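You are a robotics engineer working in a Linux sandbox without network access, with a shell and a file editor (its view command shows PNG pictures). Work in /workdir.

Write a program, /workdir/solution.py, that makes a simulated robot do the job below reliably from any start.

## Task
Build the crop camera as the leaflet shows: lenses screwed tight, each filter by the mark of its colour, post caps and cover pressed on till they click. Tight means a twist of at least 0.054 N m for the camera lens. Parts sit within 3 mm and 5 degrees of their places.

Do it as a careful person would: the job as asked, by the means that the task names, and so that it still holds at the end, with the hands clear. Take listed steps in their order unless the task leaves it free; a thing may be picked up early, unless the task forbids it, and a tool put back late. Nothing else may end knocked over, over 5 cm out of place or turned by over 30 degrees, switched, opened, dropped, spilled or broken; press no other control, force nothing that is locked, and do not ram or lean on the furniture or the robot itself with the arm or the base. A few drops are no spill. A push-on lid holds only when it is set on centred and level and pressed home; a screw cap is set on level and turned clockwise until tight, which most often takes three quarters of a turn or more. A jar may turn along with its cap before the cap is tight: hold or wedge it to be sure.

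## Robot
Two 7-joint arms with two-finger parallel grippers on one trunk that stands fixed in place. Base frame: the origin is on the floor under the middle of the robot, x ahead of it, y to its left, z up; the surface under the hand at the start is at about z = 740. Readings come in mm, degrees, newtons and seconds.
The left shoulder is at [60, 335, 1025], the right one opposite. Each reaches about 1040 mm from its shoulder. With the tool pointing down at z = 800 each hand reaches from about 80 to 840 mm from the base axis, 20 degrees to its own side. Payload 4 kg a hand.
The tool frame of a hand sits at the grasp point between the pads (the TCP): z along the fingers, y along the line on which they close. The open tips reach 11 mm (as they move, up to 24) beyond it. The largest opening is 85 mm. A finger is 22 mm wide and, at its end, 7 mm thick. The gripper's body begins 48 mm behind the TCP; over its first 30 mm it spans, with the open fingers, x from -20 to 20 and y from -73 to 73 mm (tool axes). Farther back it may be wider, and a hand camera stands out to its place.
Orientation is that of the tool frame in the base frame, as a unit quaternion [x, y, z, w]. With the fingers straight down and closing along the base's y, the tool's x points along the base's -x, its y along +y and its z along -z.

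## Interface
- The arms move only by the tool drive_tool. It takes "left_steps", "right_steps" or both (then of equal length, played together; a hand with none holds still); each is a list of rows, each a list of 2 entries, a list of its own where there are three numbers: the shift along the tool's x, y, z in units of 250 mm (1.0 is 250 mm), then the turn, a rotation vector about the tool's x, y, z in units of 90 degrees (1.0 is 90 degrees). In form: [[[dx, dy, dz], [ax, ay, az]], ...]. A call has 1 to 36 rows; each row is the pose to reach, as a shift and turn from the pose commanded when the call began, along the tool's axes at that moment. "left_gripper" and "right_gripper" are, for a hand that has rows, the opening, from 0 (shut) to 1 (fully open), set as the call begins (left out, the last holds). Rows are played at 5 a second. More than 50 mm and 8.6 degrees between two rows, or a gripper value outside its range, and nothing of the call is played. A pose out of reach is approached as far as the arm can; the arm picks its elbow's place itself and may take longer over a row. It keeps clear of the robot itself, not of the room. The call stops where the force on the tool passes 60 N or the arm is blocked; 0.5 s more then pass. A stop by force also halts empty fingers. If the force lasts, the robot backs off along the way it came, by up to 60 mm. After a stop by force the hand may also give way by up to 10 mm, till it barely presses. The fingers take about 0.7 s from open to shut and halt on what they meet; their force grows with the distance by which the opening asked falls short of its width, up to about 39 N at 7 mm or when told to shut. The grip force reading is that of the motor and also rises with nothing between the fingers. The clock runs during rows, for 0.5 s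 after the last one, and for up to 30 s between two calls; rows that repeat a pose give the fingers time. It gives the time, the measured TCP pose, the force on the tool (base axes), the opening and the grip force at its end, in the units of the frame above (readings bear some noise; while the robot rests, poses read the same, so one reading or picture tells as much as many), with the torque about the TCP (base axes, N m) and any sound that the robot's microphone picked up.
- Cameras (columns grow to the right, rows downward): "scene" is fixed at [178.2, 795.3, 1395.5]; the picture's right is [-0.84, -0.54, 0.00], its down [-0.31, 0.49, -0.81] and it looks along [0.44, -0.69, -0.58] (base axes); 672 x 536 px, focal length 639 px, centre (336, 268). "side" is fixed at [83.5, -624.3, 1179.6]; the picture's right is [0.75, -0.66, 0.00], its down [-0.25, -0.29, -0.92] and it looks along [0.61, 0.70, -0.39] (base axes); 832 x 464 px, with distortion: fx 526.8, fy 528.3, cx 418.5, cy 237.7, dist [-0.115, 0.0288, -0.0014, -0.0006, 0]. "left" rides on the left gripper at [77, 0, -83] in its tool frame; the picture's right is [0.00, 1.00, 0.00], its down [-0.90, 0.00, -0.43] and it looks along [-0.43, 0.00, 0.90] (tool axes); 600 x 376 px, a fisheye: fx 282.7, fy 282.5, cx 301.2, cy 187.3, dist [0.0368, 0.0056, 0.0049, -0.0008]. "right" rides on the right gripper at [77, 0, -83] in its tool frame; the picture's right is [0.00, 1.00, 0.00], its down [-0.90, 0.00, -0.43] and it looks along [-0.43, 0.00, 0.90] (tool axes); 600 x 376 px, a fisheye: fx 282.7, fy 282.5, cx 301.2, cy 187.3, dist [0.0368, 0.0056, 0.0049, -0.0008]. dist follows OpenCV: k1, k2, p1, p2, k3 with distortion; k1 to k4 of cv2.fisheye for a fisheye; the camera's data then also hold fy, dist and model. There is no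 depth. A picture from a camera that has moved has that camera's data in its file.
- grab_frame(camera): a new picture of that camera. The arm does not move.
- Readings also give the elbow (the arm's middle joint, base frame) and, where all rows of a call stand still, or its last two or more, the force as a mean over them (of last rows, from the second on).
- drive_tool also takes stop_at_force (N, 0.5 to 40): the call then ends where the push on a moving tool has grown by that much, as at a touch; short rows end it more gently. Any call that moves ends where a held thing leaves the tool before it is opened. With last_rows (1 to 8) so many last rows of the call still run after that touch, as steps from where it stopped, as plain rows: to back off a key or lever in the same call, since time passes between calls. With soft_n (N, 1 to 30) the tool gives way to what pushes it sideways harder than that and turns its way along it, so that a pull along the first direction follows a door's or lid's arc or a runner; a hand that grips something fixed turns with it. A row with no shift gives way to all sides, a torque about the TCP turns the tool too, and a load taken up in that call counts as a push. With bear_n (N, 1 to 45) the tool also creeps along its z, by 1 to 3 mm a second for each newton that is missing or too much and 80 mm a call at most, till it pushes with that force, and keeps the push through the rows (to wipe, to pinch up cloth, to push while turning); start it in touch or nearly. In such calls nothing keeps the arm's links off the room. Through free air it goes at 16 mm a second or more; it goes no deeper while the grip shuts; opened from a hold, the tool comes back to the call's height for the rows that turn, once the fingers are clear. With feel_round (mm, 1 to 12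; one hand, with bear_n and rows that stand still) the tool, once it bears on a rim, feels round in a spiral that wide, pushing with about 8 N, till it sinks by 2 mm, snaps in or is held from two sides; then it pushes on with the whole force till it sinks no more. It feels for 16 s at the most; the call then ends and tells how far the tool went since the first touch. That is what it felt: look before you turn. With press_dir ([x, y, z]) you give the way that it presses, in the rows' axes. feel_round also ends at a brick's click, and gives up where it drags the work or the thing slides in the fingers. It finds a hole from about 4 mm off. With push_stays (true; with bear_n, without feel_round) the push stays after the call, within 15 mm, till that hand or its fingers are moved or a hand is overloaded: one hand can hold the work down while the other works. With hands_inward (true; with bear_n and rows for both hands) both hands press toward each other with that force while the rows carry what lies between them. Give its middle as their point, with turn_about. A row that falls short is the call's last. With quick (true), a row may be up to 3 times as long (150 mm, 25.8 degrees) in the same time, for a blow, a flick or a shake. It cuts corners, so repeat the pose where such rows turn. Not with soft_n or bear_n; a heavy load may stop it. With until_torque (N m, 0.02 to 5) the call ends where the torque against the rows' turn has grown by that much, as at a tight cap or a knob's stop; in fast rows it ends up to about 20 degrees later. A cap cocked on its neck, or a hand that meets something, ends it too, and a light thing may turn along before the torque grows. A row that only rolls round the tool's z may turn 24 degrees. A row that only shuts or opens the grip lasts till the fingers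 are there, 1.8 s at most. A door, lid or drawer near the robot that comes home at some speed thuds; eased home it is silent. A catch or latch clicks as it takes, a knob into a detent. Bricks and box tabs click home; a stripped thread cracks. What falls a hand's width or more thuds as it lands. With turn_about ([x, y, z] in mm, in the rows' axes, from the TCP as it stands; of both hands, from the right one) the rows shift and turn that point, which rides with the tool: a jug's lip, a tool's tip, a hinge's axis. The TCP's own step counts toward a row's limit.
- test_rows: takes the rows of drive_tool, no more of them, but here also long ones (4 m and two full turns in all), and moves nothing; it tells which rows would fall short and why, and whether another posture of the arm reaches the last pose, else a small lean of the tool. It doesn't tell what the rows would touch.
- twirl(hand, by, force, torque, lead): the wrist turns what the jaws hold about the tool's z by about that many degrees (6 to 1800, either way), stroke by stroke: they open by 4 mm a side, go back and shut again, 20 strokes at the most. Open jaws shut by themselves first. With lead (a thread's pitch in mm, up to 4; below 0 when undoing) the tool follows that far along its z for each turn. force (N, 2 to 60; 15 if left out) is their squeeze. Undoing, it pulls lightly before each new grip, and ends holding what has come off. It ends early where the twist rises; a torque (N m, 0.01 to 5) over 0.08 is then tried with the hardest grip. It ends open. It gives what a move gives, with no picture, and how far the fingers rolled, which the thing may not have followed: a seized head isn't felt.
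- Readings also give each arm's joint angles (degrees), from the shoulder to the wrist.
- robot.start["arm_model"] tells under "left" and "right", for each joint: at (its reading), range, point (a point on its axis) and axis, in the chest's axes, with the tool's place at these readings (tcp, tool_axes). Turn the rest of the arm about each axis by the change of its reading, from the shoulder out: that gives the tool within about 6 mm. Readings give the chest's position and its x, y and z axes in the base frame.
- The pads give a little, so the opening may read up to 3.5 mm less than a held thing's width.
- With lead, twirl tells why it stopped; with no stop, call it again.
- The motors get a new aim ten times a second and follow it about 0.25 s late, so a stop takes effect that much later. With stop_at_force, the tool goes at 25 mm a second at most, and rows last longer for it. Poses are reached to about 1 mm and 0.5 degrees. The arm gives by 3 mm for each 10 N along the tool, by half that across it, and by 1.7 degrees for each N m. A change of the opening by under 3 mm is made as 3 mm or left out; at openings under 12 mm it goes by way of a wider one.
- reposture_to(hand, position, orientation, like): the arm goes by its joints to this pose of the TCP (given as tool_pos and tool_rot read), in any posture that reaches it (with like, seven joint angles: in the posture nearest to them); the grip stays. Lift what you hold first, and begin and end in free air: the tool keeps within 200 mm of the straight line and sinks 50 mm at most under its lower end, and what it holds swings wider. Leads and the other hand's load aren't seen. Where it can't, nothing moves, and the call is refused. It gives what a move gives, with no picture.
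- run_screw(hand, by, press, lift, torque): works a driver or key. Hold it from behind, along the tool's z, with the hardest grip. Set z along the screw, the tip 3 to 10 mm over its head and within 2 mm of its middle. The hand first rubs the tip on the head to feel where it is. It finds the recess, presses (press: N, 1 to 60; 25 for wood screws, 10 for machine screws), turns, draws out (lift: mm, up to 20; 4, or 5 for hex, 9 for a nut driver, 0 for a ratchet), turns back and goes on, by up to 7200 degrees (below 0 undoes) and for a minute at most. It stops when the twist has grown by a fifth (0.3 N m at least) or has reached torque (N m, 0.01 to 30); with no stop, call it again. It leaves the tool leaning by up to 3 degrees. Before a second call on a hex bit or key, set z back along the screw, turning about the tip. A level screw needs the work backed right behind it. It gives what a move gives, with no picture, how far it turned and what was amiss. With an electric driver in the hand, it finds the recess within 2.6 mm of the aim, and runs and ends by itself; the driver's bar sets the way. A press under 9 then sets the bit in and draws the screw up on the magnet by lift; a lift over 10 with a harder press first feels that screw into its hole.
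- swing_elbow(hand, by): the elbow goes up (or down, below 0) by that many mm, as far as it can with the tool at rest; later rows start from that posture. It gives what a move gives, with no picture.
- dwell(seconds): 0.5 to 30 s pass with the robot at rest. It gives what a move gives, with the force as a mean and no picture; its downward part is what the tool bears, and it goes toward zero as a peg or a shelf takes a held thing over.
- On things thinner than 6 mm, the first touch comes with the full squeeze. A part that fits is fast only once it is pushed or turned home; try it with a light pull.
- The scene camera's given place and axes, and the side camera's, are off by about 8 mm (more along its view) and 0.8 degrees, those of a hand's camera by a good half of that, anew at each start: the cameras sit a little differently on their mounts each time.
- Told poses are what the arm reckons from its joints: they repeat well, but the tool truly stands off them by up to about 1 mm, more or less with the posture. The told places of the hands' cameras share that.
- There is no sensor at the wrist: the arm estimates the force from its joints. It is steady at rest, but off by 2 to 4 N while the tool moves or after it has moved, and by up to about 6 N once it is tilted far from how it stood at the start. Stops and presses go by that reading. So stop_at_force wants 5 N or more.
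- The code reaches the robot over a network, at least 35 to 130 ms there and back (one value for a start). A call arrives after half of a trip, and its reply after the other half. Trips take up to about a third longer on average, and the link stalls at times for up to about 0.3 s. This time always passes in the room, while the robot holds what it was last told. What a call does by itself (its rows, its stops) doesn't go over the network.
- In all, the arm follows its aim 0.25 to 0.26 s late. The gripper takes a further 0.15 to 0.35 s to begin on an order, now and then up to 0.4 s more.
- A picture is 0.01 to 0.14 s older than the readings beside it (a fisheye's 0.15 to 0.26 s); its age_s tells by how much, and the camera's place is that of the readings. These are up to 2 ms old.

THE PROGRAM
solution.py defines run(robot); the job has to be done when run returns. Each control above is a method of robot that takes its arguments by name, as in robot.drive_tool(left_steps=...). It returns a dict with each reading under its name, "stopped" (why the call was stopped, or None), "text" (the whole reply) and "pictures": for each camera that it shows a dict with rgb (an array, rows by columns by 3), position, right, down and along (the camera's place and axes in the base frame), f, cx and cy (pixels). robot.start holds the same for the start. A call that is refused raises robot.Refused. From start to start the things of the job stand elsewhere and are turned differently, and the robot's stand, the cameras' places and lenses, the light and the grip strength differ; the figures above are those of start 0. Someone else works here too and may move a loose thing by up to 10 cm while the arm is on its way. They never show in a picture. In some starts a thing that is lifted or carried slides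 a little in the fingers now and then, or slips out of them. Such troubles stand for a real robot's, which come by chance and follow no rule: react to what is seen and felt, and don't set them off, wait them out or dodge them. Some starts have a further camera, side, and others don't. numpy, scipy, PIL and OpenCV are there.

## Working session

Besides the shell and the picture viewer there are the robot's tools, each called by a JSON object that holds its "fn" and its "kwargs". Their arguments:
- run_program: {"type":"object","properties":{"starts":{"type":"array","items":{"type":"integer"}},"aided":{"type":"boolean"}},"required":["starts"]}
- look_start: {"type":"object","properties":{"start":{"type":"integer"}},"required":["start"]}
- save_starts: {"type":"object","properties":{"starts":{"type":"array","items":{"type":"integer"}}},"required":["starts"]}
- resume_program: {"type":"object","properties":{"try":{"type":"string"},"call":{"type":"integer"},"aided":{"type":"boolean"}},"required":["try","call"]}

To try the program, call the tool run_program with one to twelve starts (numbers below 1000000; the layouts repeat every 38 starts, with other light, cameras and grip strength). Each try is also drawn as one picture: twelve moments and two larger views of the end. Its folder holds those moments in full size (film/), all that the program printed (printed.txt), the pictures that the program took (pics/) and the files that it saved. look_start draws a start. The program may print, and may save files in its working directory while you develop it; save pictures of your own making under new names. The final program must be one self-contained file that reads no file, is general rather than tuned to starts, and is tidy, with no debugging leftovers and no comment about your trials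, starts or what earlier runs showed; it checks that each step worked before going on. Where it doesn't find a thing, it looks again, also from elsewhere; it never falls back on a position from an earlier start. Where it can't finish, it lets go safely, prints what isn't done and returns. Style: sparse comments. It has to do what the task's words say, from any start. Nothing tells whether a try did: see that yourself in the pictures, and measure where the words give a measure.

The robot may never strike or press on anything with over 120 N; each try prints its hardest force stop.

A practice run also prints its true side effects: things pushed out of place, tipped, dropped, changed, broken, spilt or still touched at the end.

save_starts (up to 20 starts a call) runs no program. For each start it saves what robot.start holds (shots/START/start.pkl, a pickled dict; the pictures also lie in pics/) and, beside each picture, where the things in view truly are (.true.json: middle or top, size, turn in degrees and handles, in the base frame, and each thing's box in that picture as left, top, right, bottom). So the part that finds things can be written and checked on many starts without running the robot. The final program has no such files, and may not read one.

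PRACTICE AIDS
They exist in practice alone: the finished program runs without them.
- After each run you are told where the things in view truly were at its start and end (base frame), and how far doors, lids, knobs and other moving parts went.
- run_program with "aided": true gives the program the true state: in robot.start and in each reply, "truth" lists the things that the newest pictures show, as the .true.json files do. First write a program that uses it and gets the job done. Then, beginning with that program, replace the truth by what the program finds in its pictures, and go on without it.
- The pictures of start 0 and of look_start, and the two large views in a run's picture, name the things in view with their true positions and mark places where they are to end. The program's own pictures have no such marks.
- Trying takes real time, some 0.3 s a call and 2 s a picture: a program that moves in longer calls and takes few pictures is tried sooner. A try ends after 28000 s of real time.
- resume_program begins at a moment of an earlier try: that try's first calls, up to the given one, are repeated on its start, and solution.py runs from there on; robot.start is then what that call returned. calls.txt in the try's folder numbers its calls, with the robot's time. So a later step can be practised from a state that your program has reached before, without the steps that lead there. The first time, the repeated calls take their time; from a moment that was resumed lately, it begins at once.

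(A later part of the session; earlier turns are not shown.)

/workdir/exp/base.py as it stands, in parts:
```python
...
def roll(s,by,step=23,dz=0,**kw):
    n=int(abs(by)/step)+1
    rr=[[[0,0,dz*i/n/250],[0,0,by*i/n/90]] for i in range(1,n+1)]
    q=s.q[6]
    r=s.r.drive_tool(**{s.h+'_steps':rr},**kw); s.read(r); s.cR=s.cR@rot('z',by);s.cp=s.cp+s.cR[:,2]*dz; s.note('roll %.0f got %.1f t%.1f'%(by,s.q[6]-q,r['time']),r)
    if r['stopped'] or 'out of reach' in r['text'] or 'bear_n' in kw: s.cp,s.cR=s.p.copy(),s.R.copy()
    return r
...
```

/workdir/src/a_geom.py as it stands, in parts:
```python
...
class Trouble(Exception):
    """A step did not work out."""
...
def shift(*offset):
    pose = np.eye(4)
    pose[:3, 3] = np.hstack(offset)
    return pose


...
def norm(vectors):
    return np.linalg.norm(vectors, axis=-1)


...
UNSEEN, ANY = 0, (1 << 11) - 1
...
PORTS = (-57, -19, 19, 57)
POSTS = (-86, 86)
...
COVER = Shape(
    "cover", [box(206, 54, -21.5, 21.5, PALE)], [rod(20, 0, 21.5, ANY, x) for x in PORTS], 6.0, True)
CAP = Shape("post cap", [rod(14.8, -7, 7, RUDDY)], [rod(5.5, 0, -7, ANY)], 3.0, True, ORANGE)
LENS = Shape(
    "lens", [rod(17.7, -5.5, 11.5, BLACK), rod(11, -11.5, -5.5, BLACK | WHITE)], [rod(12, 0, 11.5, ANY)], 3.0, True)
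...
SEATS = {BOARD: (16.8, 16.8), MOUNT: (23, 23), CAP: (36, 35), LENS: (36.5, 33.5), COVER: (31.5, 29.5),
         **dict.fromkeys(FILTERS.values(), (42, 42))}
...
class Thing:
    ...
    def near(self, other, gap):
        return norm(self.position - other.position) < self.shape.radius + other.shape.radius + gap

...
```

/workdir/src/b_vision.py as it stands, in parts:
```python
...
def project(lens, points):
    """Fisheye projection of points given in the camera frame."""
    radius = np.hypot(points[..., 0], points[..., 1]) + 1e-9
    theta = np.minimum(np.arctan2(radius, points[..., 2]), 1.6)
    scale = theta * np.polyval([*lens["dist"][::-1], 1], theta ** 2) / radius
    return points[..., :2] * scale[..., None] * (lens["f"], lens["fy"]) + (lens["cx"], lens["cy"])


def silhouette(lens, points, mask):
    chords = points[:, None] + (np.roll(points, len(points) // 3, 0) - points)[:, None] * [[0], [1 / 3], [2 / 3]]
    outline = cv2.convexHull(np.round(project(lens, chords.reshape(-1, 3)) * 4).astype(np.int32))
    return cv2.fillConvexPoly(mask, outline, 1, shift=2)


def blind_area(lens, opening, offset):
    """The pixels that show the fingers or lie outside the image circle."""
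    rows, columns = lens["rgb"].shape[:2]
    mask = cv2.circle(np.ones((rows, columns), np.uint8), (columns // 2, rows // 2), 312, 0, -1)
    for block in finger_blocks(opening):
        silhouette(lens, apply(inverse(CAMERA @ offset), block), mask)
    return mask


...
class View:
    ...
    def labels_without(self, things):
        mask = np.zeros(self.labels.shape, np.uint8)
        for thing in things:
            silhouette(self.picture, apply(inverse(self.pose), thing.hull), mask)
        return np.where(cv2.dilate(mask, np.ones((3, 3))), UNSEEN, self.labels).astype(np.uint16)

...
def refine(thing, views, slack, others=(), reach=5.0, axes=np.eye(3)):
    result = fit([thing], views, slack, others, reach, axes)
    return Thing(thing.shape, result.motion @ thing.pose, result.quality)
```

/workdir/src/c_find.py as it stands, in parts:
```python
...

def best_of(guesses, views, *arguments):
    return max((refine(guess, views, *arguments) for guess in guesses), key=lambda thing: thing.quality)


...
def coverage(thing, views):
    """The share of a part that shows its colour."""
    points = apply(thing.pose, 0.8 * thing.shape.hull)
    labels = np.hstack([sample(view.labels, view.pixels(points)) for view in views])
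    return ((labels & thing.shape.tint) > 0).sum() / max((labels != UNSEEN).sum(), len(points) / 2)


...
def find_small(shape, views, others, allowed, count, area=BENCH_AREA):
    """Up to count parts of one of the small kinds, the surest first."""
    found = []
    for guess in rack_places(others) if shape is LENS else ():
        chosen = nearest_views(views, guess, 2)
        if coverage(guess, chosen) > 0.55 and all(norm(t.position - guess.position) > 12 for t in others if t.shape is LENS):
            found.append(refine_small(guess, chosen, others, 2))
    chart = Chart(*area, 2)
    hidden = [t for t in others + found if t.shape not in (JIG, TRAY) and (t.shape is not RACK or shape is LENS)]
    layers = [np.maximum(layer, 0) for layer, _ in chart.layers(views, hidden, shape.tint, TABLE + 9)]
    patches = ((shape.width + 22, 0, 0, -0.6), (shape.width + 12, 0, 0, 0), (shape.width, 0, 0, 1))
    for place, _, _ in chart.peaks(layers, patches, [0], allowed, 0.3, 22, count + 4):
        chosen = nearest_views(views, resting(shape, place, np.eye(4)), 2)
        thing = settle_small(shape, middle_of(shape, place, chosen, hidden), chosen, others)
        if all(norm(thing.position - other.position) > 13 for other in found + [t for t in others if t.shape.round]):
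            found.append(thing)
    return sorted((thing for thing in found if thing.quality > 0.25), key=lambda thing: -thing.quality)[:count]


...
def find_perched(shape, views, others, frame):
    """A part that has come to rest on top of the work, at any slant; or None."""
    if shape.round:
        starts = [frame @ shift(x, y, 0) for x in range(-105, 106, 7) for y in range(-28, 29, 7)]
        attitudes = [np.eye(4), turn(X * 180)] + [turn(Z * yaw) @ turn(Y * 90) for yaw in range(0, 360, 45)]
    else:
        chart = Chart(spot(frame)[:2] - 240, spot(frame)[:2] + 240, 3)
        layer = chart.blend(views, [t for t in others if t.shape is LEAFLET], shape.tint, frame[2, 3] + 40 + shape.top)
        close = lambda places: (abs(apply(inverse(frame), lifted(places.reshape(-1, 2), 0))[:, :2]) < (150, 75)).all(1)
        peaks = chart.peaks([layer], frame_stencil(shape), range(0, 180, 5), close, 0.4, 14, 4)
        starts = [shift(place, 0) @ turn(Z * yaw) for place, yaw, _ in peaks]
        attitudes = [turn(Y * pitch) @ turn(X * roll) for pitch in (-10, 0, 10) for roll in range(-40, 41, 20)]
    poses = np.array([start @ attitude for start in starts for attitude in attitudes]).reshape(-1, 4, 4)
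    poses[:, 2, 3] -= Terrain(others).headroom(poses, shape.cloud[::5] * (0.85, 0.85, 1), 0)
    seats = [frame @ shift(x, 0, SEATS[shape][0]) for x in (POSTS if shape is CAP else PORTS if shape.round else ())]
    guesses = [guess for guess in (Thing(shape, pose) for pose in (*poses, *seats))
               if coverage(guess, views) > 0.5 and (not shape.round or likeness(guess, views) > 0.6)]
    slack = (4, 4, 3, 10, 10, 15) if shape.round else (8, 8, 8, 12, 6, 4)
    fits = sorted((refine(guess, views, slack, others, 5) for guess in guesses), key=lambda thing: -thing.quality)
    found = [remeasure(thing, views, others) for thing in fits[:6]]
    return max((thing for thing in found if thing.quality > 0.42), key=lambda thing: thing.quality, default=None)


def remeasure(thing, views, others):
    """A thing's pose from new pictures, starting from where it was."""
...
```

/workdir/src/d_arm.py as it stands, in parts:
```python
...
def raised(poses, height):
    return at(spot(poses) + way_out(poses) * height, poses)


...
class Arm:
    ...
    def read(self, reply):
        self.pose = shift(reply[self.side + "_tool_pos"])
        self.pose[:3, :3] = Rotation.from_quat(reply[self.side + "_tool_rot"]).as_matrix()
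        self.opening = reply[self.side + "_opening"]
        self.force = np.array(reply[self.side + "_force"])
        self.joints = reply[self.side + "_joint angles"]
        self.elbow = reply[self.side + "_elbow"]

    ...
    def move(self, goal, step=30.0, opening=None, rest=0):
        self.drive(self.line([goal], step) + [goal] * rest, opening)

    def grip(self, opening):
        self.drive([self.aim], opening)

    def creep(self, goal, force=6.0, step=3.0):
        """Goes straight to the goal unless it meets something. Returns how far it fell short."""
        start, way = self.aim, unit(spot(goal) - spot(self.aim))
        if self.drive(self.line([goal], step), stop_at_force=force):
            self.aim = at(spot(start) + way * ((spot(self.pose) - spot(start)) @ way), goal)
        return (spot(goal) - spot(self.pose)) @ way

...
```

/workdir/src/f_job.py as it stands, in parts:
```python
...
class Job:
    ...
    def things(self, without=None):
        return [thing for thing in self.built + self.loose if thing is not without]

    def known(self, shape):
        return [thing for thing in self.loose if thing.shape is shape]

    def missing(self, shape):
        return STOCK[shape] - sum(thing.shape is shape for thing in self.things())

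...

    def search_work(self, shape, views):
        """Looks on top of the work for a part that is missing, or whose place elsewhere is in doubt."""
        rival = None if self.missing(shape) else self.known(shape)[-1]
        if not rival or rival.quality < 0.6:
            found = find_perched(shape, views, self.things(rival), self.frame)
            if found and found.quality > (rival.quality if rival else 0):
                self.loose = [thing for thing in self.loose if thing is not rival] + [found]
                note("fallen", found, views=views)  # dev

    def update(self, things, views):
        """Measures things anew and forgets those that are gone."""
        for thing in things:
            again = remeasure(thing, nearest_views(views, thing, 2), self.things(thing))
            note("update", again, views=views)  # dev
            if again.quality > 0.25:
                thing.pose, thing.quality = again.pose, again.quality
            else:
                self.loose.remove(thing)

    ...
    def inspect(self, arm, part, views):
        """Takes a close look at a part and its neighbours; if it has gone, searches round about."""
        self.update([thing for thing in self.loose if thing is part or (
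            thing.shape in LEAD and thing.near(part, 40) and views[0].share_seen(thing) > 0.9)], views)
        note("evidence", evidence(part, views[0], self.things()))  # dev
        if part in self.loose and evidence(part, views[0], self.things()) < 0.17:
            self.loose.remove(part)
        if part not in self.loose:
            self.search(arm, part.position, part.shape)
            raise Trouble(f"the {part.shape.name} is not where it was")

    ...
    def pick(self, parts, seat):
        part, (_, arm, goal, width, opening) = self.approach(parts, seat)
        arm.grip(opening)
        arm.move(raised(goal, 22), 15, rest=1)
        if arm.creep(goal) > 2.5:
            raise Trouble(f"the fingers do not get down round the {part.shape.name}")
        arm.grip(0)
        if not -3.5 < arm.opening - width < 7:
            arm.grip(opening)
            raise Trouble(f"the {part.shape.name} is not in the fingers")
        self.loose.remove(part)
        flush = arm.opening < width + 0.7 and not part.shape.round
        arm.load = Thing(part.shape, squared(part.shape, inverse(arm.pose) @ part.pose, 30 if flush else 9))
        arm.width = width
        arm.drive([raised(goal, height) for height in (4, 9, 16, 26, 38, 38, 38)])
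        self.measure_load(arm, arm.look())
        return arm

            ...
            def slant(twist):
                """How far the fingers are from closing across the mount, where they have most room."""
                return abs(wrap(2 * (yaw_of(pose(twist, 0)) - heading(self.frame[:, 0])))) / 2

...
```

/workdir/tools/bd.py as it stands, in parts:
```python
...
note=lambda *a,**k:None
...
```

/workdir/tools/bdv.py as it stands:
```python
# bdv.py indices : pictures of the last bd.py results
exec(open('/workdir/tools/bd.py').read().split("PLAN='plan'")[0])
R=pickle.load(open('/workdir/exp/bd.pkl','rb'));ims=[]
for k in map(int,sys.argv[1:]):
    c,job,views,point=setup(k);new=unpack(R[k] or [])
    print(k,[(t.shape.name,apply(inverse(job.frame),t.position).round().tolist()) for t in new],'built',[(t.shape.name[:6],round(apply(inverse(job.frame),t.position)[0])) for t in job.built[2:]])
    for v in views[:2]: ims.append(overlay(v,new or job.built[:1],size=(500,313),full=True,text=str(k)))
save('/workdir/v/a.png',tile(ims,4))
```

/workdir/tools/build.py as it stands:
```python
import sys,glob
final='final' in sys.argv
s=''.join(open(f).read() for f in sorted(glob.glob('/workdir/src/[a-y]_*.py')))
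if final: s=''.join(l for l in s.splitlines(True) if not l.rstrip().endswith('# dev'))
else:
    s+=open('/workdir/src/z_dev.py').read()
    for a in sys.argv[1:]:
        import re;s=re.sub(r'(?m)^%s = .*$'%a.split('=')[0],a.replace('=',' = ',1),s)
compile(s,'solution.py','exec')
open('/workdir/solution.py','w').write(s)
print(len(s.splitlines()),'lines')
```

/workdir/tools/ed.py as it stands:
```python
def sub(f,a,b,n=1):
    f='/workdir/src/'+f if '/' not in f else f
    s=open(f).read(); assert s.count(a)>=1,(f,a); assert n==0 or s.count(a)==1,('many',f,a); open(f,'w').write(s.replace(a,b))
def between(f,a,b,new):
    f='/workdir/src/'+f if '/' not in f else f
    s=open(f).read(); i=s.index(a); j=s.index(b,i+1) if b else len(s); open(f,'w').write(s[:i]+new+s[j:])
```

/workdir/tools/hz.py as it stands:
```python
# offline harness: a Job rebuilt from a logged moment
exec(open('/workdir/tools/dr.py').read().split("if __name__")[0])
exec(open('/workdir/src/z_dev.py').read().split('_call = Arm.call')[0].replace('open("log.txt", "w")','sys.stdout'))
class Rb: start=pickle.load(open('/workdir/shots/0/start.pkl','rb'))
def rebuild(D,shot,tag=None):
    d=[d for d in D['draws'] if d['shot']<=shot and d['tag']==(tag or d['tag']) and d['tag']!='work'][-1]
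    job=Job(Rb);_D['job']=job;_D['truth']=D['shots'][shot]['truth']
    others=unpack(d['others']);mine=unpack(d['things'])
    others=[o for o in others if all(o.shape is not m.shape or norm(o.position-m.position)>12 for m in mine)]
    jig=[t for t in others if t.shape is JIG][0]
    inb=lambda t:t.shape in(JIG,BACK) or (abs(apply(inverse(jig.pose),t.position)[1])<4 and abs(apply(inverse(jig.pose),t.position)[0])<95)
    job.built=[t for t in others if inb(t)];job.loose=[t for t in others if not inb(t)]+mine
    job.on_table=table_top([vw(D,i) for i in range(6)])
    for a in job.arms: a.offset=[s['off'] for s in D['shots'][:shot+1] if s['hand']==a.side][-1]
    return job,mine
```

View /workdir/v/a.png

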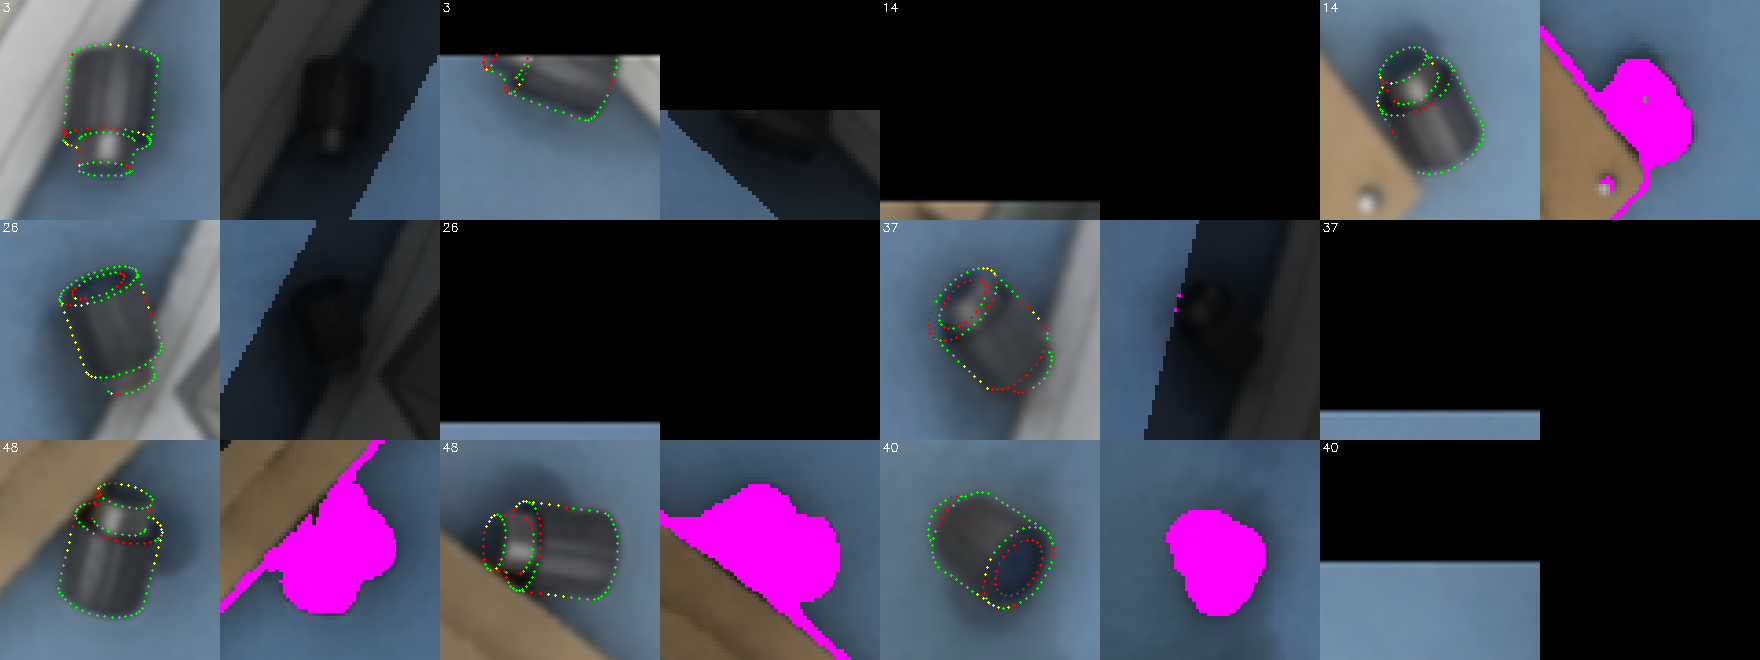

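```bash
cd /workdir && export OMP_NUM_THREADS=1 OPENBLAS_NUM_THREADS=1 && cat > /tmp/e.py <<'EOF'
exec(open('tools/ed.py').read())
B,C,D,E,F=['src/%s.py'%n for n in('b_vision','c_find','d_arm','e_plan','f_job')]
between(B,"def silhouette(","def blind_area(",'''def silhouette(lens, points, mask):
    """Paints a convex body into the mask."""
    points = np.maximum(points, (-np.inf, -np.inf, 1))
    corners = points[cv2.convexHull(np.float32(points[:, :2] / points[:, 2:]), returnPoints=False)[:, 0]]
    outline = np.linspace(corners, np.roll(corners, -1, 0), 8, endpoint=False, axis=1).reshape(-1, 3)
    return cv2.fillPoly(mask, [np.round(project(lens, outline) * 4).astype(np.int32)], 1, shift=2)


''')
sub(C,'''    seats = [frame @ shift(x, 0, SEATS[shape][0]) for x in (POSTS if shape is CAP else PORTS if shape.round else ())]
    guesses = [guess for guess in (Thing(shape, pose) for pose in (*poses, *seats))
''','''    seats = [frame @ shift(x, 0, SEATS[shape][0]) for x in (POSTS if shape is CAP else PORTS if shape.round else [0])]
    sunken = shift(Z * -20) @ poses if shape is COVER else ()
    guesses = [guess for guess in (Thing(shape, pose) for pose in (*poses, *seats, *sunken))
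''')
sub(C,'''    fits = sorted((refine(guess, views, slack, others, 5) for guess in guesses), key=lambda thing: -thing.quality)
    found = [remeasure(thing, views, others) for thing in fits[:6]]
    return max((thing for thing in found if thing.quality > 0.42), key=lambda thing: thing.quality, default=None)
''','''    fits = surest(refine(guess, views, slack, others, 5) for guess in guesses)
    found = [remeasure(thing, views, others) for thing in [thing for thing in fits if distinct(thing, others)][:6]]
    return surest(thing for thing in found if thing.quality > (0.5 if shape is LENS else 0.42) and distinct(thing, others))[:1]
''')
sub(C,'"""A part that has come to rest on top of the work, at any slant; or None."""','"""The part of that kind, if any, that has come to rest on top of the work, at whatever slant."""')
sub(C,'''def best_of(guesses, views, *arguments):
    return max((refine(guess, views, *arguments) for guess in guesses), key=lambda thing: thing.quality)
''','''def surest(things):
    return sorted(things, key=lambda thing: -thing.quality)


def best_of(guesses, views, *arguments):
    return surest(refine(guess, views, *arguments) for guess in guesses)[0]


def distinct(thing, others):
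    """Whether a find is more than a second sighting of one of the others."""
    return all(norm(thing.position - other.position) > 13 for other in others if other.shape is thing.shape)
''')
sub(C,"if coverage(guess, chosen) > 0.55 and all(norm(t.position - guess.position) > 12 for t in others if t.shape is LENS):","if coverage(guess, chosen) > 0.55 and distinct(guess, others):")
sub(C,"        if all(norm(thing.position - other.position) > 13 for other in found + [t for t in others if t.shape.round]):\n","        if distinct(thing, found + others):\n")
sub(C,"    return sorted((thing for thing in found if thing.quality > 0.25), key=lambda thing: -thing.quality)[:count]","    return surest(thing for thing in found if thing.quality > 0.25)[:count]")
between(F,"    def search_work(","    def update(",'''    def search_work(self, shape, views):
        """Looks on top of the work for a part that is missing, or that only seems to lie beside the work."""
        rival = None if self.missing(shape) else self.known(shape)[-1]
        if rival and (rival.quality > 0.6 or not rival.near(self.built[1], 20)):
            return
        for found in find_perched(shape, views, self.things(rival), self.frame):
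            if not rival or found.near(rival, 10) and found.quality > rival.quality:
                self.loose = [thing for thing in self.loose if thing is not rival] + [found]
                note("fallen", found, views=views)  # dev

''')
sub(F,'''        arm.grip(opening)
        arm.move(raised(goal, 22), 15, rest=1)
        if arm.creep(goal) > 2.5:''','''        self.loose.remove(part)
        arm.grip(opening)
        arm.move(raised(goal, 22), 15, rest=1)
        if arm.creep(goal) > 2.5:''')
sub(F,'''        if not -3.5 < arm.opening - width < 7:
            arm.grip(opening)
            raise Trouble(f"the {part.shape.name} is not in the fingers")
        self.loose.remove(part)
''','''        if not -3.5 < arm.opening - width < (2.5 if part.shape.round else 7):
            arm.grip(opening)
            raise Trouble(f"the {part.shape.name} is not in the fingers")
''')
EOF
python3 /tmp/e.py; python3 tools/build.py; (time python3 tools/bd.py plan 1 3 5 10 14 26 27 37 40 48 58 59 64 65 67 68 69 75 77 78 80 82) 2>&1 | cut -c1-220
```

```text
2009 lines
ok 9 of 22
BAD 1 post cap [u-30 v-57 z7 t105; u-36 v-69 z-2 t0] WRONG post cap q0.38 e9 t90/105 1s
ok  3 lens [u-88 v155 z0 t90] lens q0.63 e1 t90/90 plan 18 2s
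ok  5 lens [u-40 v-241 z0 t90; u-88 v155 z0 t90] lens q0.68 e0 t90/90 plan 18 2s
n/a 10 cover []  7s
ok  14 lens [u118 v65 z0 t90] lens q0.37 e0 t90/90 plan 16 29s
ok  26 lens [u-82 v180 z0 t90; u108 v144 z0 t90] lens q0.59 e1 t90/90 plan 18 2s
ok  27 lens [u-82 v180 z0 t90; u19 v0 z36 t0] lens q0.36 e5 t90/90 plan 20 2s
ok  37 lens [u-31 v168 z0 t90] lens q0.40 e4 t90/90 plan 16 2s
ok  40 lens [u165 v178 z0 t90] lens q0.55 e1 t90/90 plan 15 2s
BAD 48 lens [u70 v66 z0 t90] lens q0.59 e1 t90/90 NOWAY 33s
BAD 58 lens [u-41 v-101 z0 t90; u-9 v-1 z39 t0] lens q0.70 e1 t90/90 plan 12; WRONG lens q0.36 e205 t90/90 4s
BAD 59 lens [u4 v-5 z39 t0; u-7 v-72 z0 t90; u-20 v-1 z36 t77] WRONG lens q0.48 e5 t90/90 31s
BAD 64 post cap [u-134 v-35 z7 t180] WRONG post cap q0.55 e9 t180/180 1s
BAD 65 post cap [u61 v-19 z25 t0] WRONG post cap q0.82 e6 t7/0 2s
BAD 67 lens [] WRONG lens q0.62 e999 t90/None 2s
BAD 68 lens [] WRONG lens q0.40 e999 t90/None 2s
ok  69 lens [u-2 v6 z39 t0; u65 v-85 z0 t90] lens q0.69 e1 t90/90 plan 14 36s
BAD 75 lens [u-21 v0 z36 t0] WRONG lens q0.28 e13 t90/90 2s
BAD 77 lens [u31 v-165 z0 t90; u-20 v-1 z33 t0] lens q0.51 e1 t90/90 plan 9; WRONG lens q0.44 e133 t90/180 4s
BAD 78 lens [u99 v-136 z2 t180; u-20 v0 z33 t0] lens q0.66 e1 t180/180 plan 20; WRONG lens q0.32 e327 t90/0 3s
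ok  80 cover [u8 v16 z47 t28] cover q0.53 e1 t28/28 plan 9 13s
BAD 82 lens mount [u-118 v113 z-4 t0] WRONG cover q0.53 e6 t0/0; lens mount q0.60 e1 t2/0 plan 7 8s

real	1m38.501s
user	3m10.115s
sys	0m0.869s
```

```bash
cd /workdir && export OMP_NUM_THREADS=1 OPENBLAS_NUM_THREADS=1 && python3 tools/bdv.py 58 67 68 77 78 75
```

```text
58 [('lens', [-41.0, -100.0, -0.0]), ('lens', [-234.0, -170.0, -0.0])] built [('board', 0), ('lens m', 0), ('post c', -86), ('post c', 86), ('lens', -57)]
67 [('lens', [-59.0, 131.0, -0.0])] built [('board', 0), ('lens m', 0), ('post c', -86)]
68 [('lens', [-90.0, -118.0, -0.0])] built [('board', 0), ('lens m', 0), ('post c', -86), ('lens', -19)]
77 [('lens', [32.0, -165.0, -0.0]), ('lens', [154.0, -276.0, -0.0])] built [('board', 0), ('lens m', 0), ('post c', -86), ('post c', 86), ('lens', -57)]
78 [('lens', [99.0, -137.0, 2.0]), ('lens', [283.0, 189.0, -0.0])] built [('board', 0), ('lens m', 0), ('post c', -86), ('post c', 86), ('lens', -57), ('lens', 19)]
75 [('lens', [146.0, -51.0, -0.0])] built [('board', 0), ('lens m', 0), ('post c', -86), ('post c', 86)]
```

View /workdir/v/a.png

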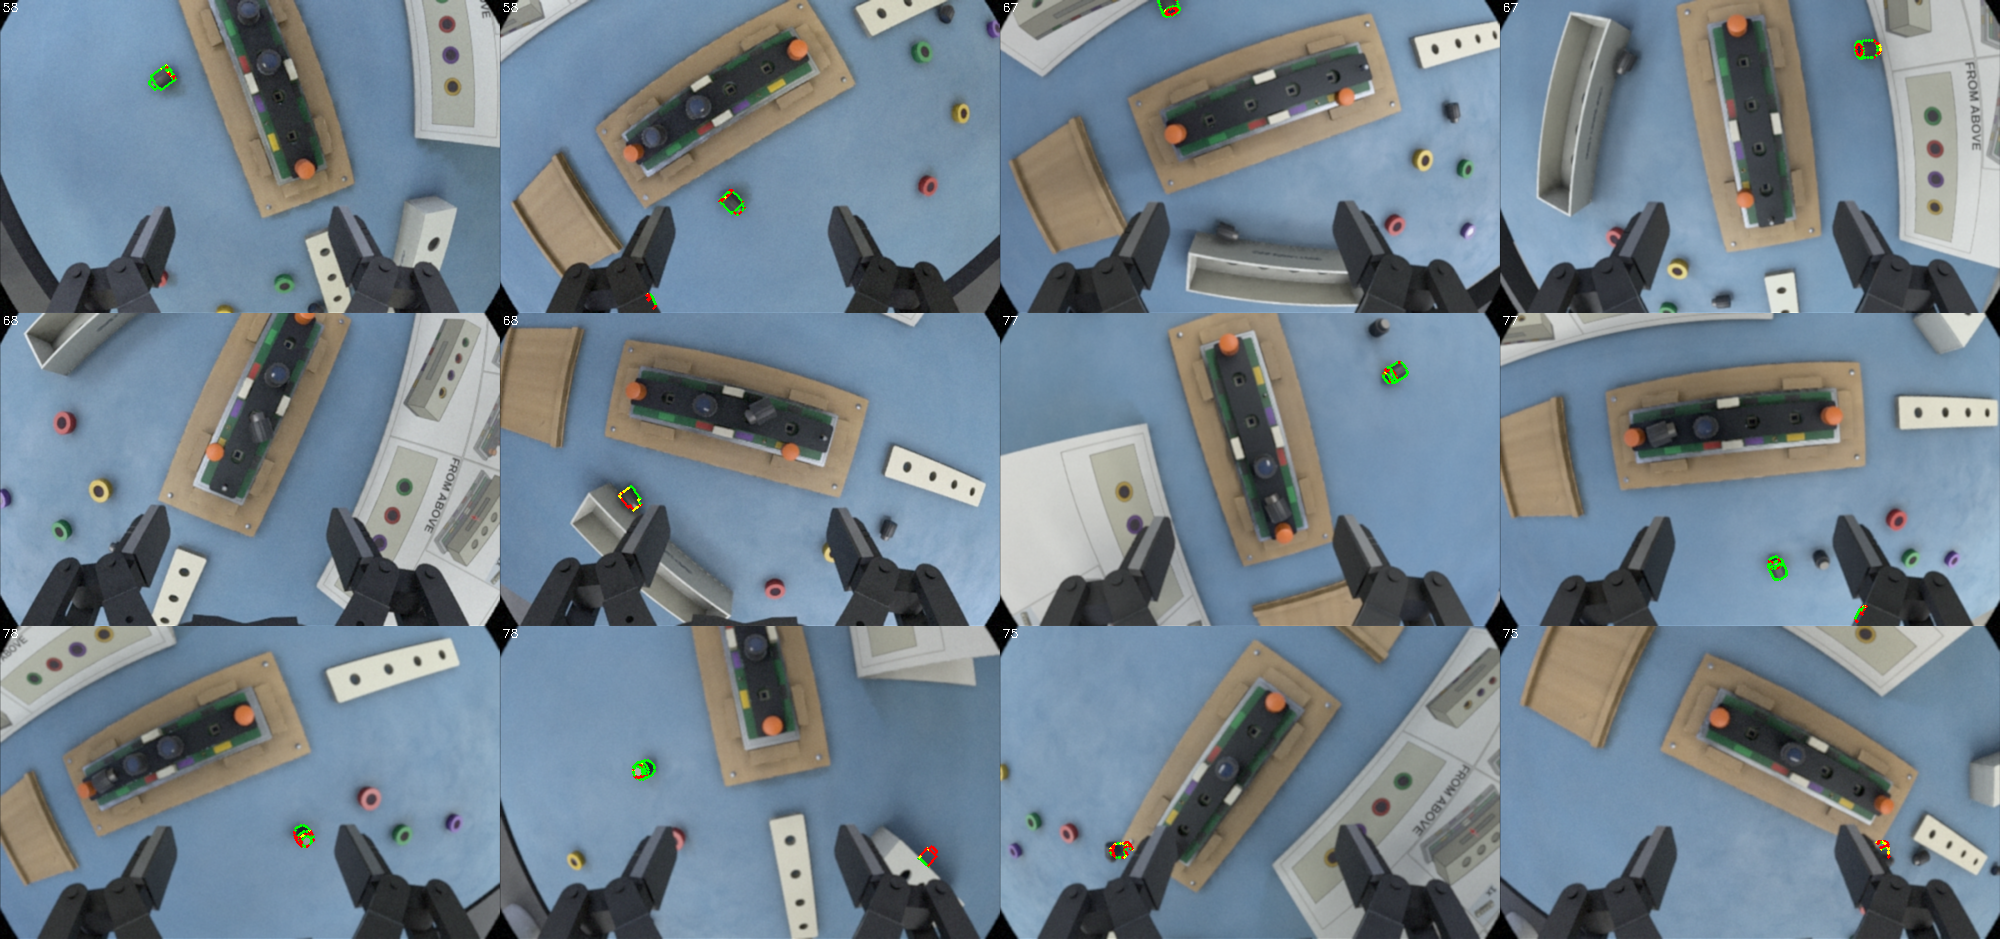

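```bash
cd /workdir && export OMP_NUM_THREADS=1 OPENBLAS_NUM_THREADS=1 && cat > /tmp/e.py <<'EOF'
exec(open('tools/ed.py').read())
B,C,D,E,F=['src/%s.py'%n for n in('b_vision','c_find','d_arm','e_plan','f_job')]
sub(B,"        mask = np.zeros(self.labels.shape, np.uint8)\n","        mask = cv2.dilate(np.uint8(self.labels == UNSEEN), np.ones((5, 5)))\n")
sub(B,"np.where(cv2.dilate(mask, np.ones((3, 3))), UNSEEN","np.where(cv2.dilate(mask, np.ones((5, 5))), UNSEEN")
EOF
python3 /tmp/e.py; python3 tools/build.py; python3 tools/bd.py 3 26 37 58 77 78 75 2>&1 | cut -c1-220; ls tools; sed -n 1,12p tools/t7.py 2>/dev/null | cut -c1-200
```

```text
2009 lines
ok 5 of 7
ok  3 lens [u-88 v155 z0 t90] lens q0.62 e1 t90/90 1s
ok  26 lens [u-82 v180 z0 t90; u108 v144 z0 t90] lens q0.59 e1 t90/90 2s
ok  37 lens [u-31 v168 z0 t90] lens q0.40 e4 t90/90 2s
ok  58 lens [u-41 v-101 z0 t90; u-9 v-1 z39 t0] lens q0.70 e1 t90/90; lens q0.57 e2 t3/0 30s
ok  77 lens [u31 v-165 z0 t90; u-20 v-1 z33 t0] lens q0.51 e1 t90/90; lens q0.54 e3 t1/0 32s
BAD 78 lens [u99 v-136 z2 t180; u-20 v0 z33 t0] lens q0.66 e1 t180/180; WRONG lens q0.31 e276 t90/0 2s
BAD 75 lens [u-21 v0 z36 t0] WRONG lens q0.33 e20 t90/90 1s
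bad.py
bc.py
bd.py
bdv.py
bs.py
build.py
bv.py
c1.py
c2.py
c3.py
c4.py
c5.py
crop.py
dr.py
drops.py
dv.py
ed.py
ev.sh
g1.py
g2.py
g3.py
g4.py
g5.py
hz.py
k1.py
lg.sh
mkchk.py
mkset.py
mont.py
s1.py
s2.py
seats.py
sh.py
t1.py
t10.py
t2.py
t3.py
t4.py
t5.py
t6.py
t7.py
t8.py
t9.py
truths.py
vis.py
exec(open('tools/t5.py').read().split("\nif __name__")[0])
_n=note
def note(*a,**k):
    if a[0]!='stock' and a[2]<1e9: _n(*a)
for r in sys.argv[1:]:
    job,V,T=setup(r);job.take_stock(V);print('==',r)
    for sh,pl in[(BOARD,0),(MOUNT,0),(CAP,-86),(CAP,86)]+[(LENS,p) for p in PORTS]+list(zip(FILTERS.values(),PORTS))+[(COVER,0)]:
        t0=time.time();seat=shift(pl,0,SEATS[sh][0]);ps=[t for t in job.loose if t.shape is sh]
        if not ps: continue
        N=note;note=lambda *a,**k:None
        part,g=job.plan_grasp(ps,seat,lambda a,p:0);note=N
        held=squared(sh,inverse(g.pose)@part.pose);ter=job.terrain(part)
```

```bash
cd /workdir && export OMP_NUM_THREADS=1 OPENBLAS_NUM_THREADS=1 && cat tools/t5.py; (time python3 tools/t5.py) 2>&1 | tail -40 | cut -c1-260
```

```text
exec(open('tools/t2.py').read().split("if __name__")[0])
exec(open('tools/dr.py').read().split("\n",1)[1].split("if __name__")[0])
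exec(open('src/z_dev.py').read().split('_call = Arm.call')[0].replace('open("log.txt", "w")','sys.stdout'))
class Rb: start=pickle.load(open('shots/0/start.pkl','rb'))
def setup(r):
    if r.startswith('013'):
        S=pickle.load(open(f'runs/{r}/shots.pkl','rb'));first=[s for s in S if s['tag']=='survey']
    else:
        S=load(r)['shots'][:12];first=S[:6]
    T=truth(S);_D['truth']=T
    job=Job(Rb);_D['job']=job
    V=[mkview(s) for s in first]
    job.on_table=table_top(V);jig=find_long(JIG,V,[],job.on_table)
    if jig.pose[:2, 1] @ jig.position[:2] < 0: jig.pose=jig.pose@turn(Z*180)
    off={}
    for h in('left','right'):
        off[h],j=camera_offset([mkview(s) for s in S if s['hand']==h],jig)
    V=[mkview(s,off[s['hand']]) for s in S]
    job.built=[j,Thing(BACK,j.pose)];job.loose=[find_leaflet(V)]
    return job,V,T
if __name__=='__main__':
  for r in sys.argv[1:]:
    job,V,T=setup(r);t0=time.time();print('==',r)
    STOCK[LENS]=5;STOCK[CAP]=3
    job.take_stock(V);print(time.time()-t0)

real	0m0.375s
user	0m0.331s
sys	0m0.044s
```

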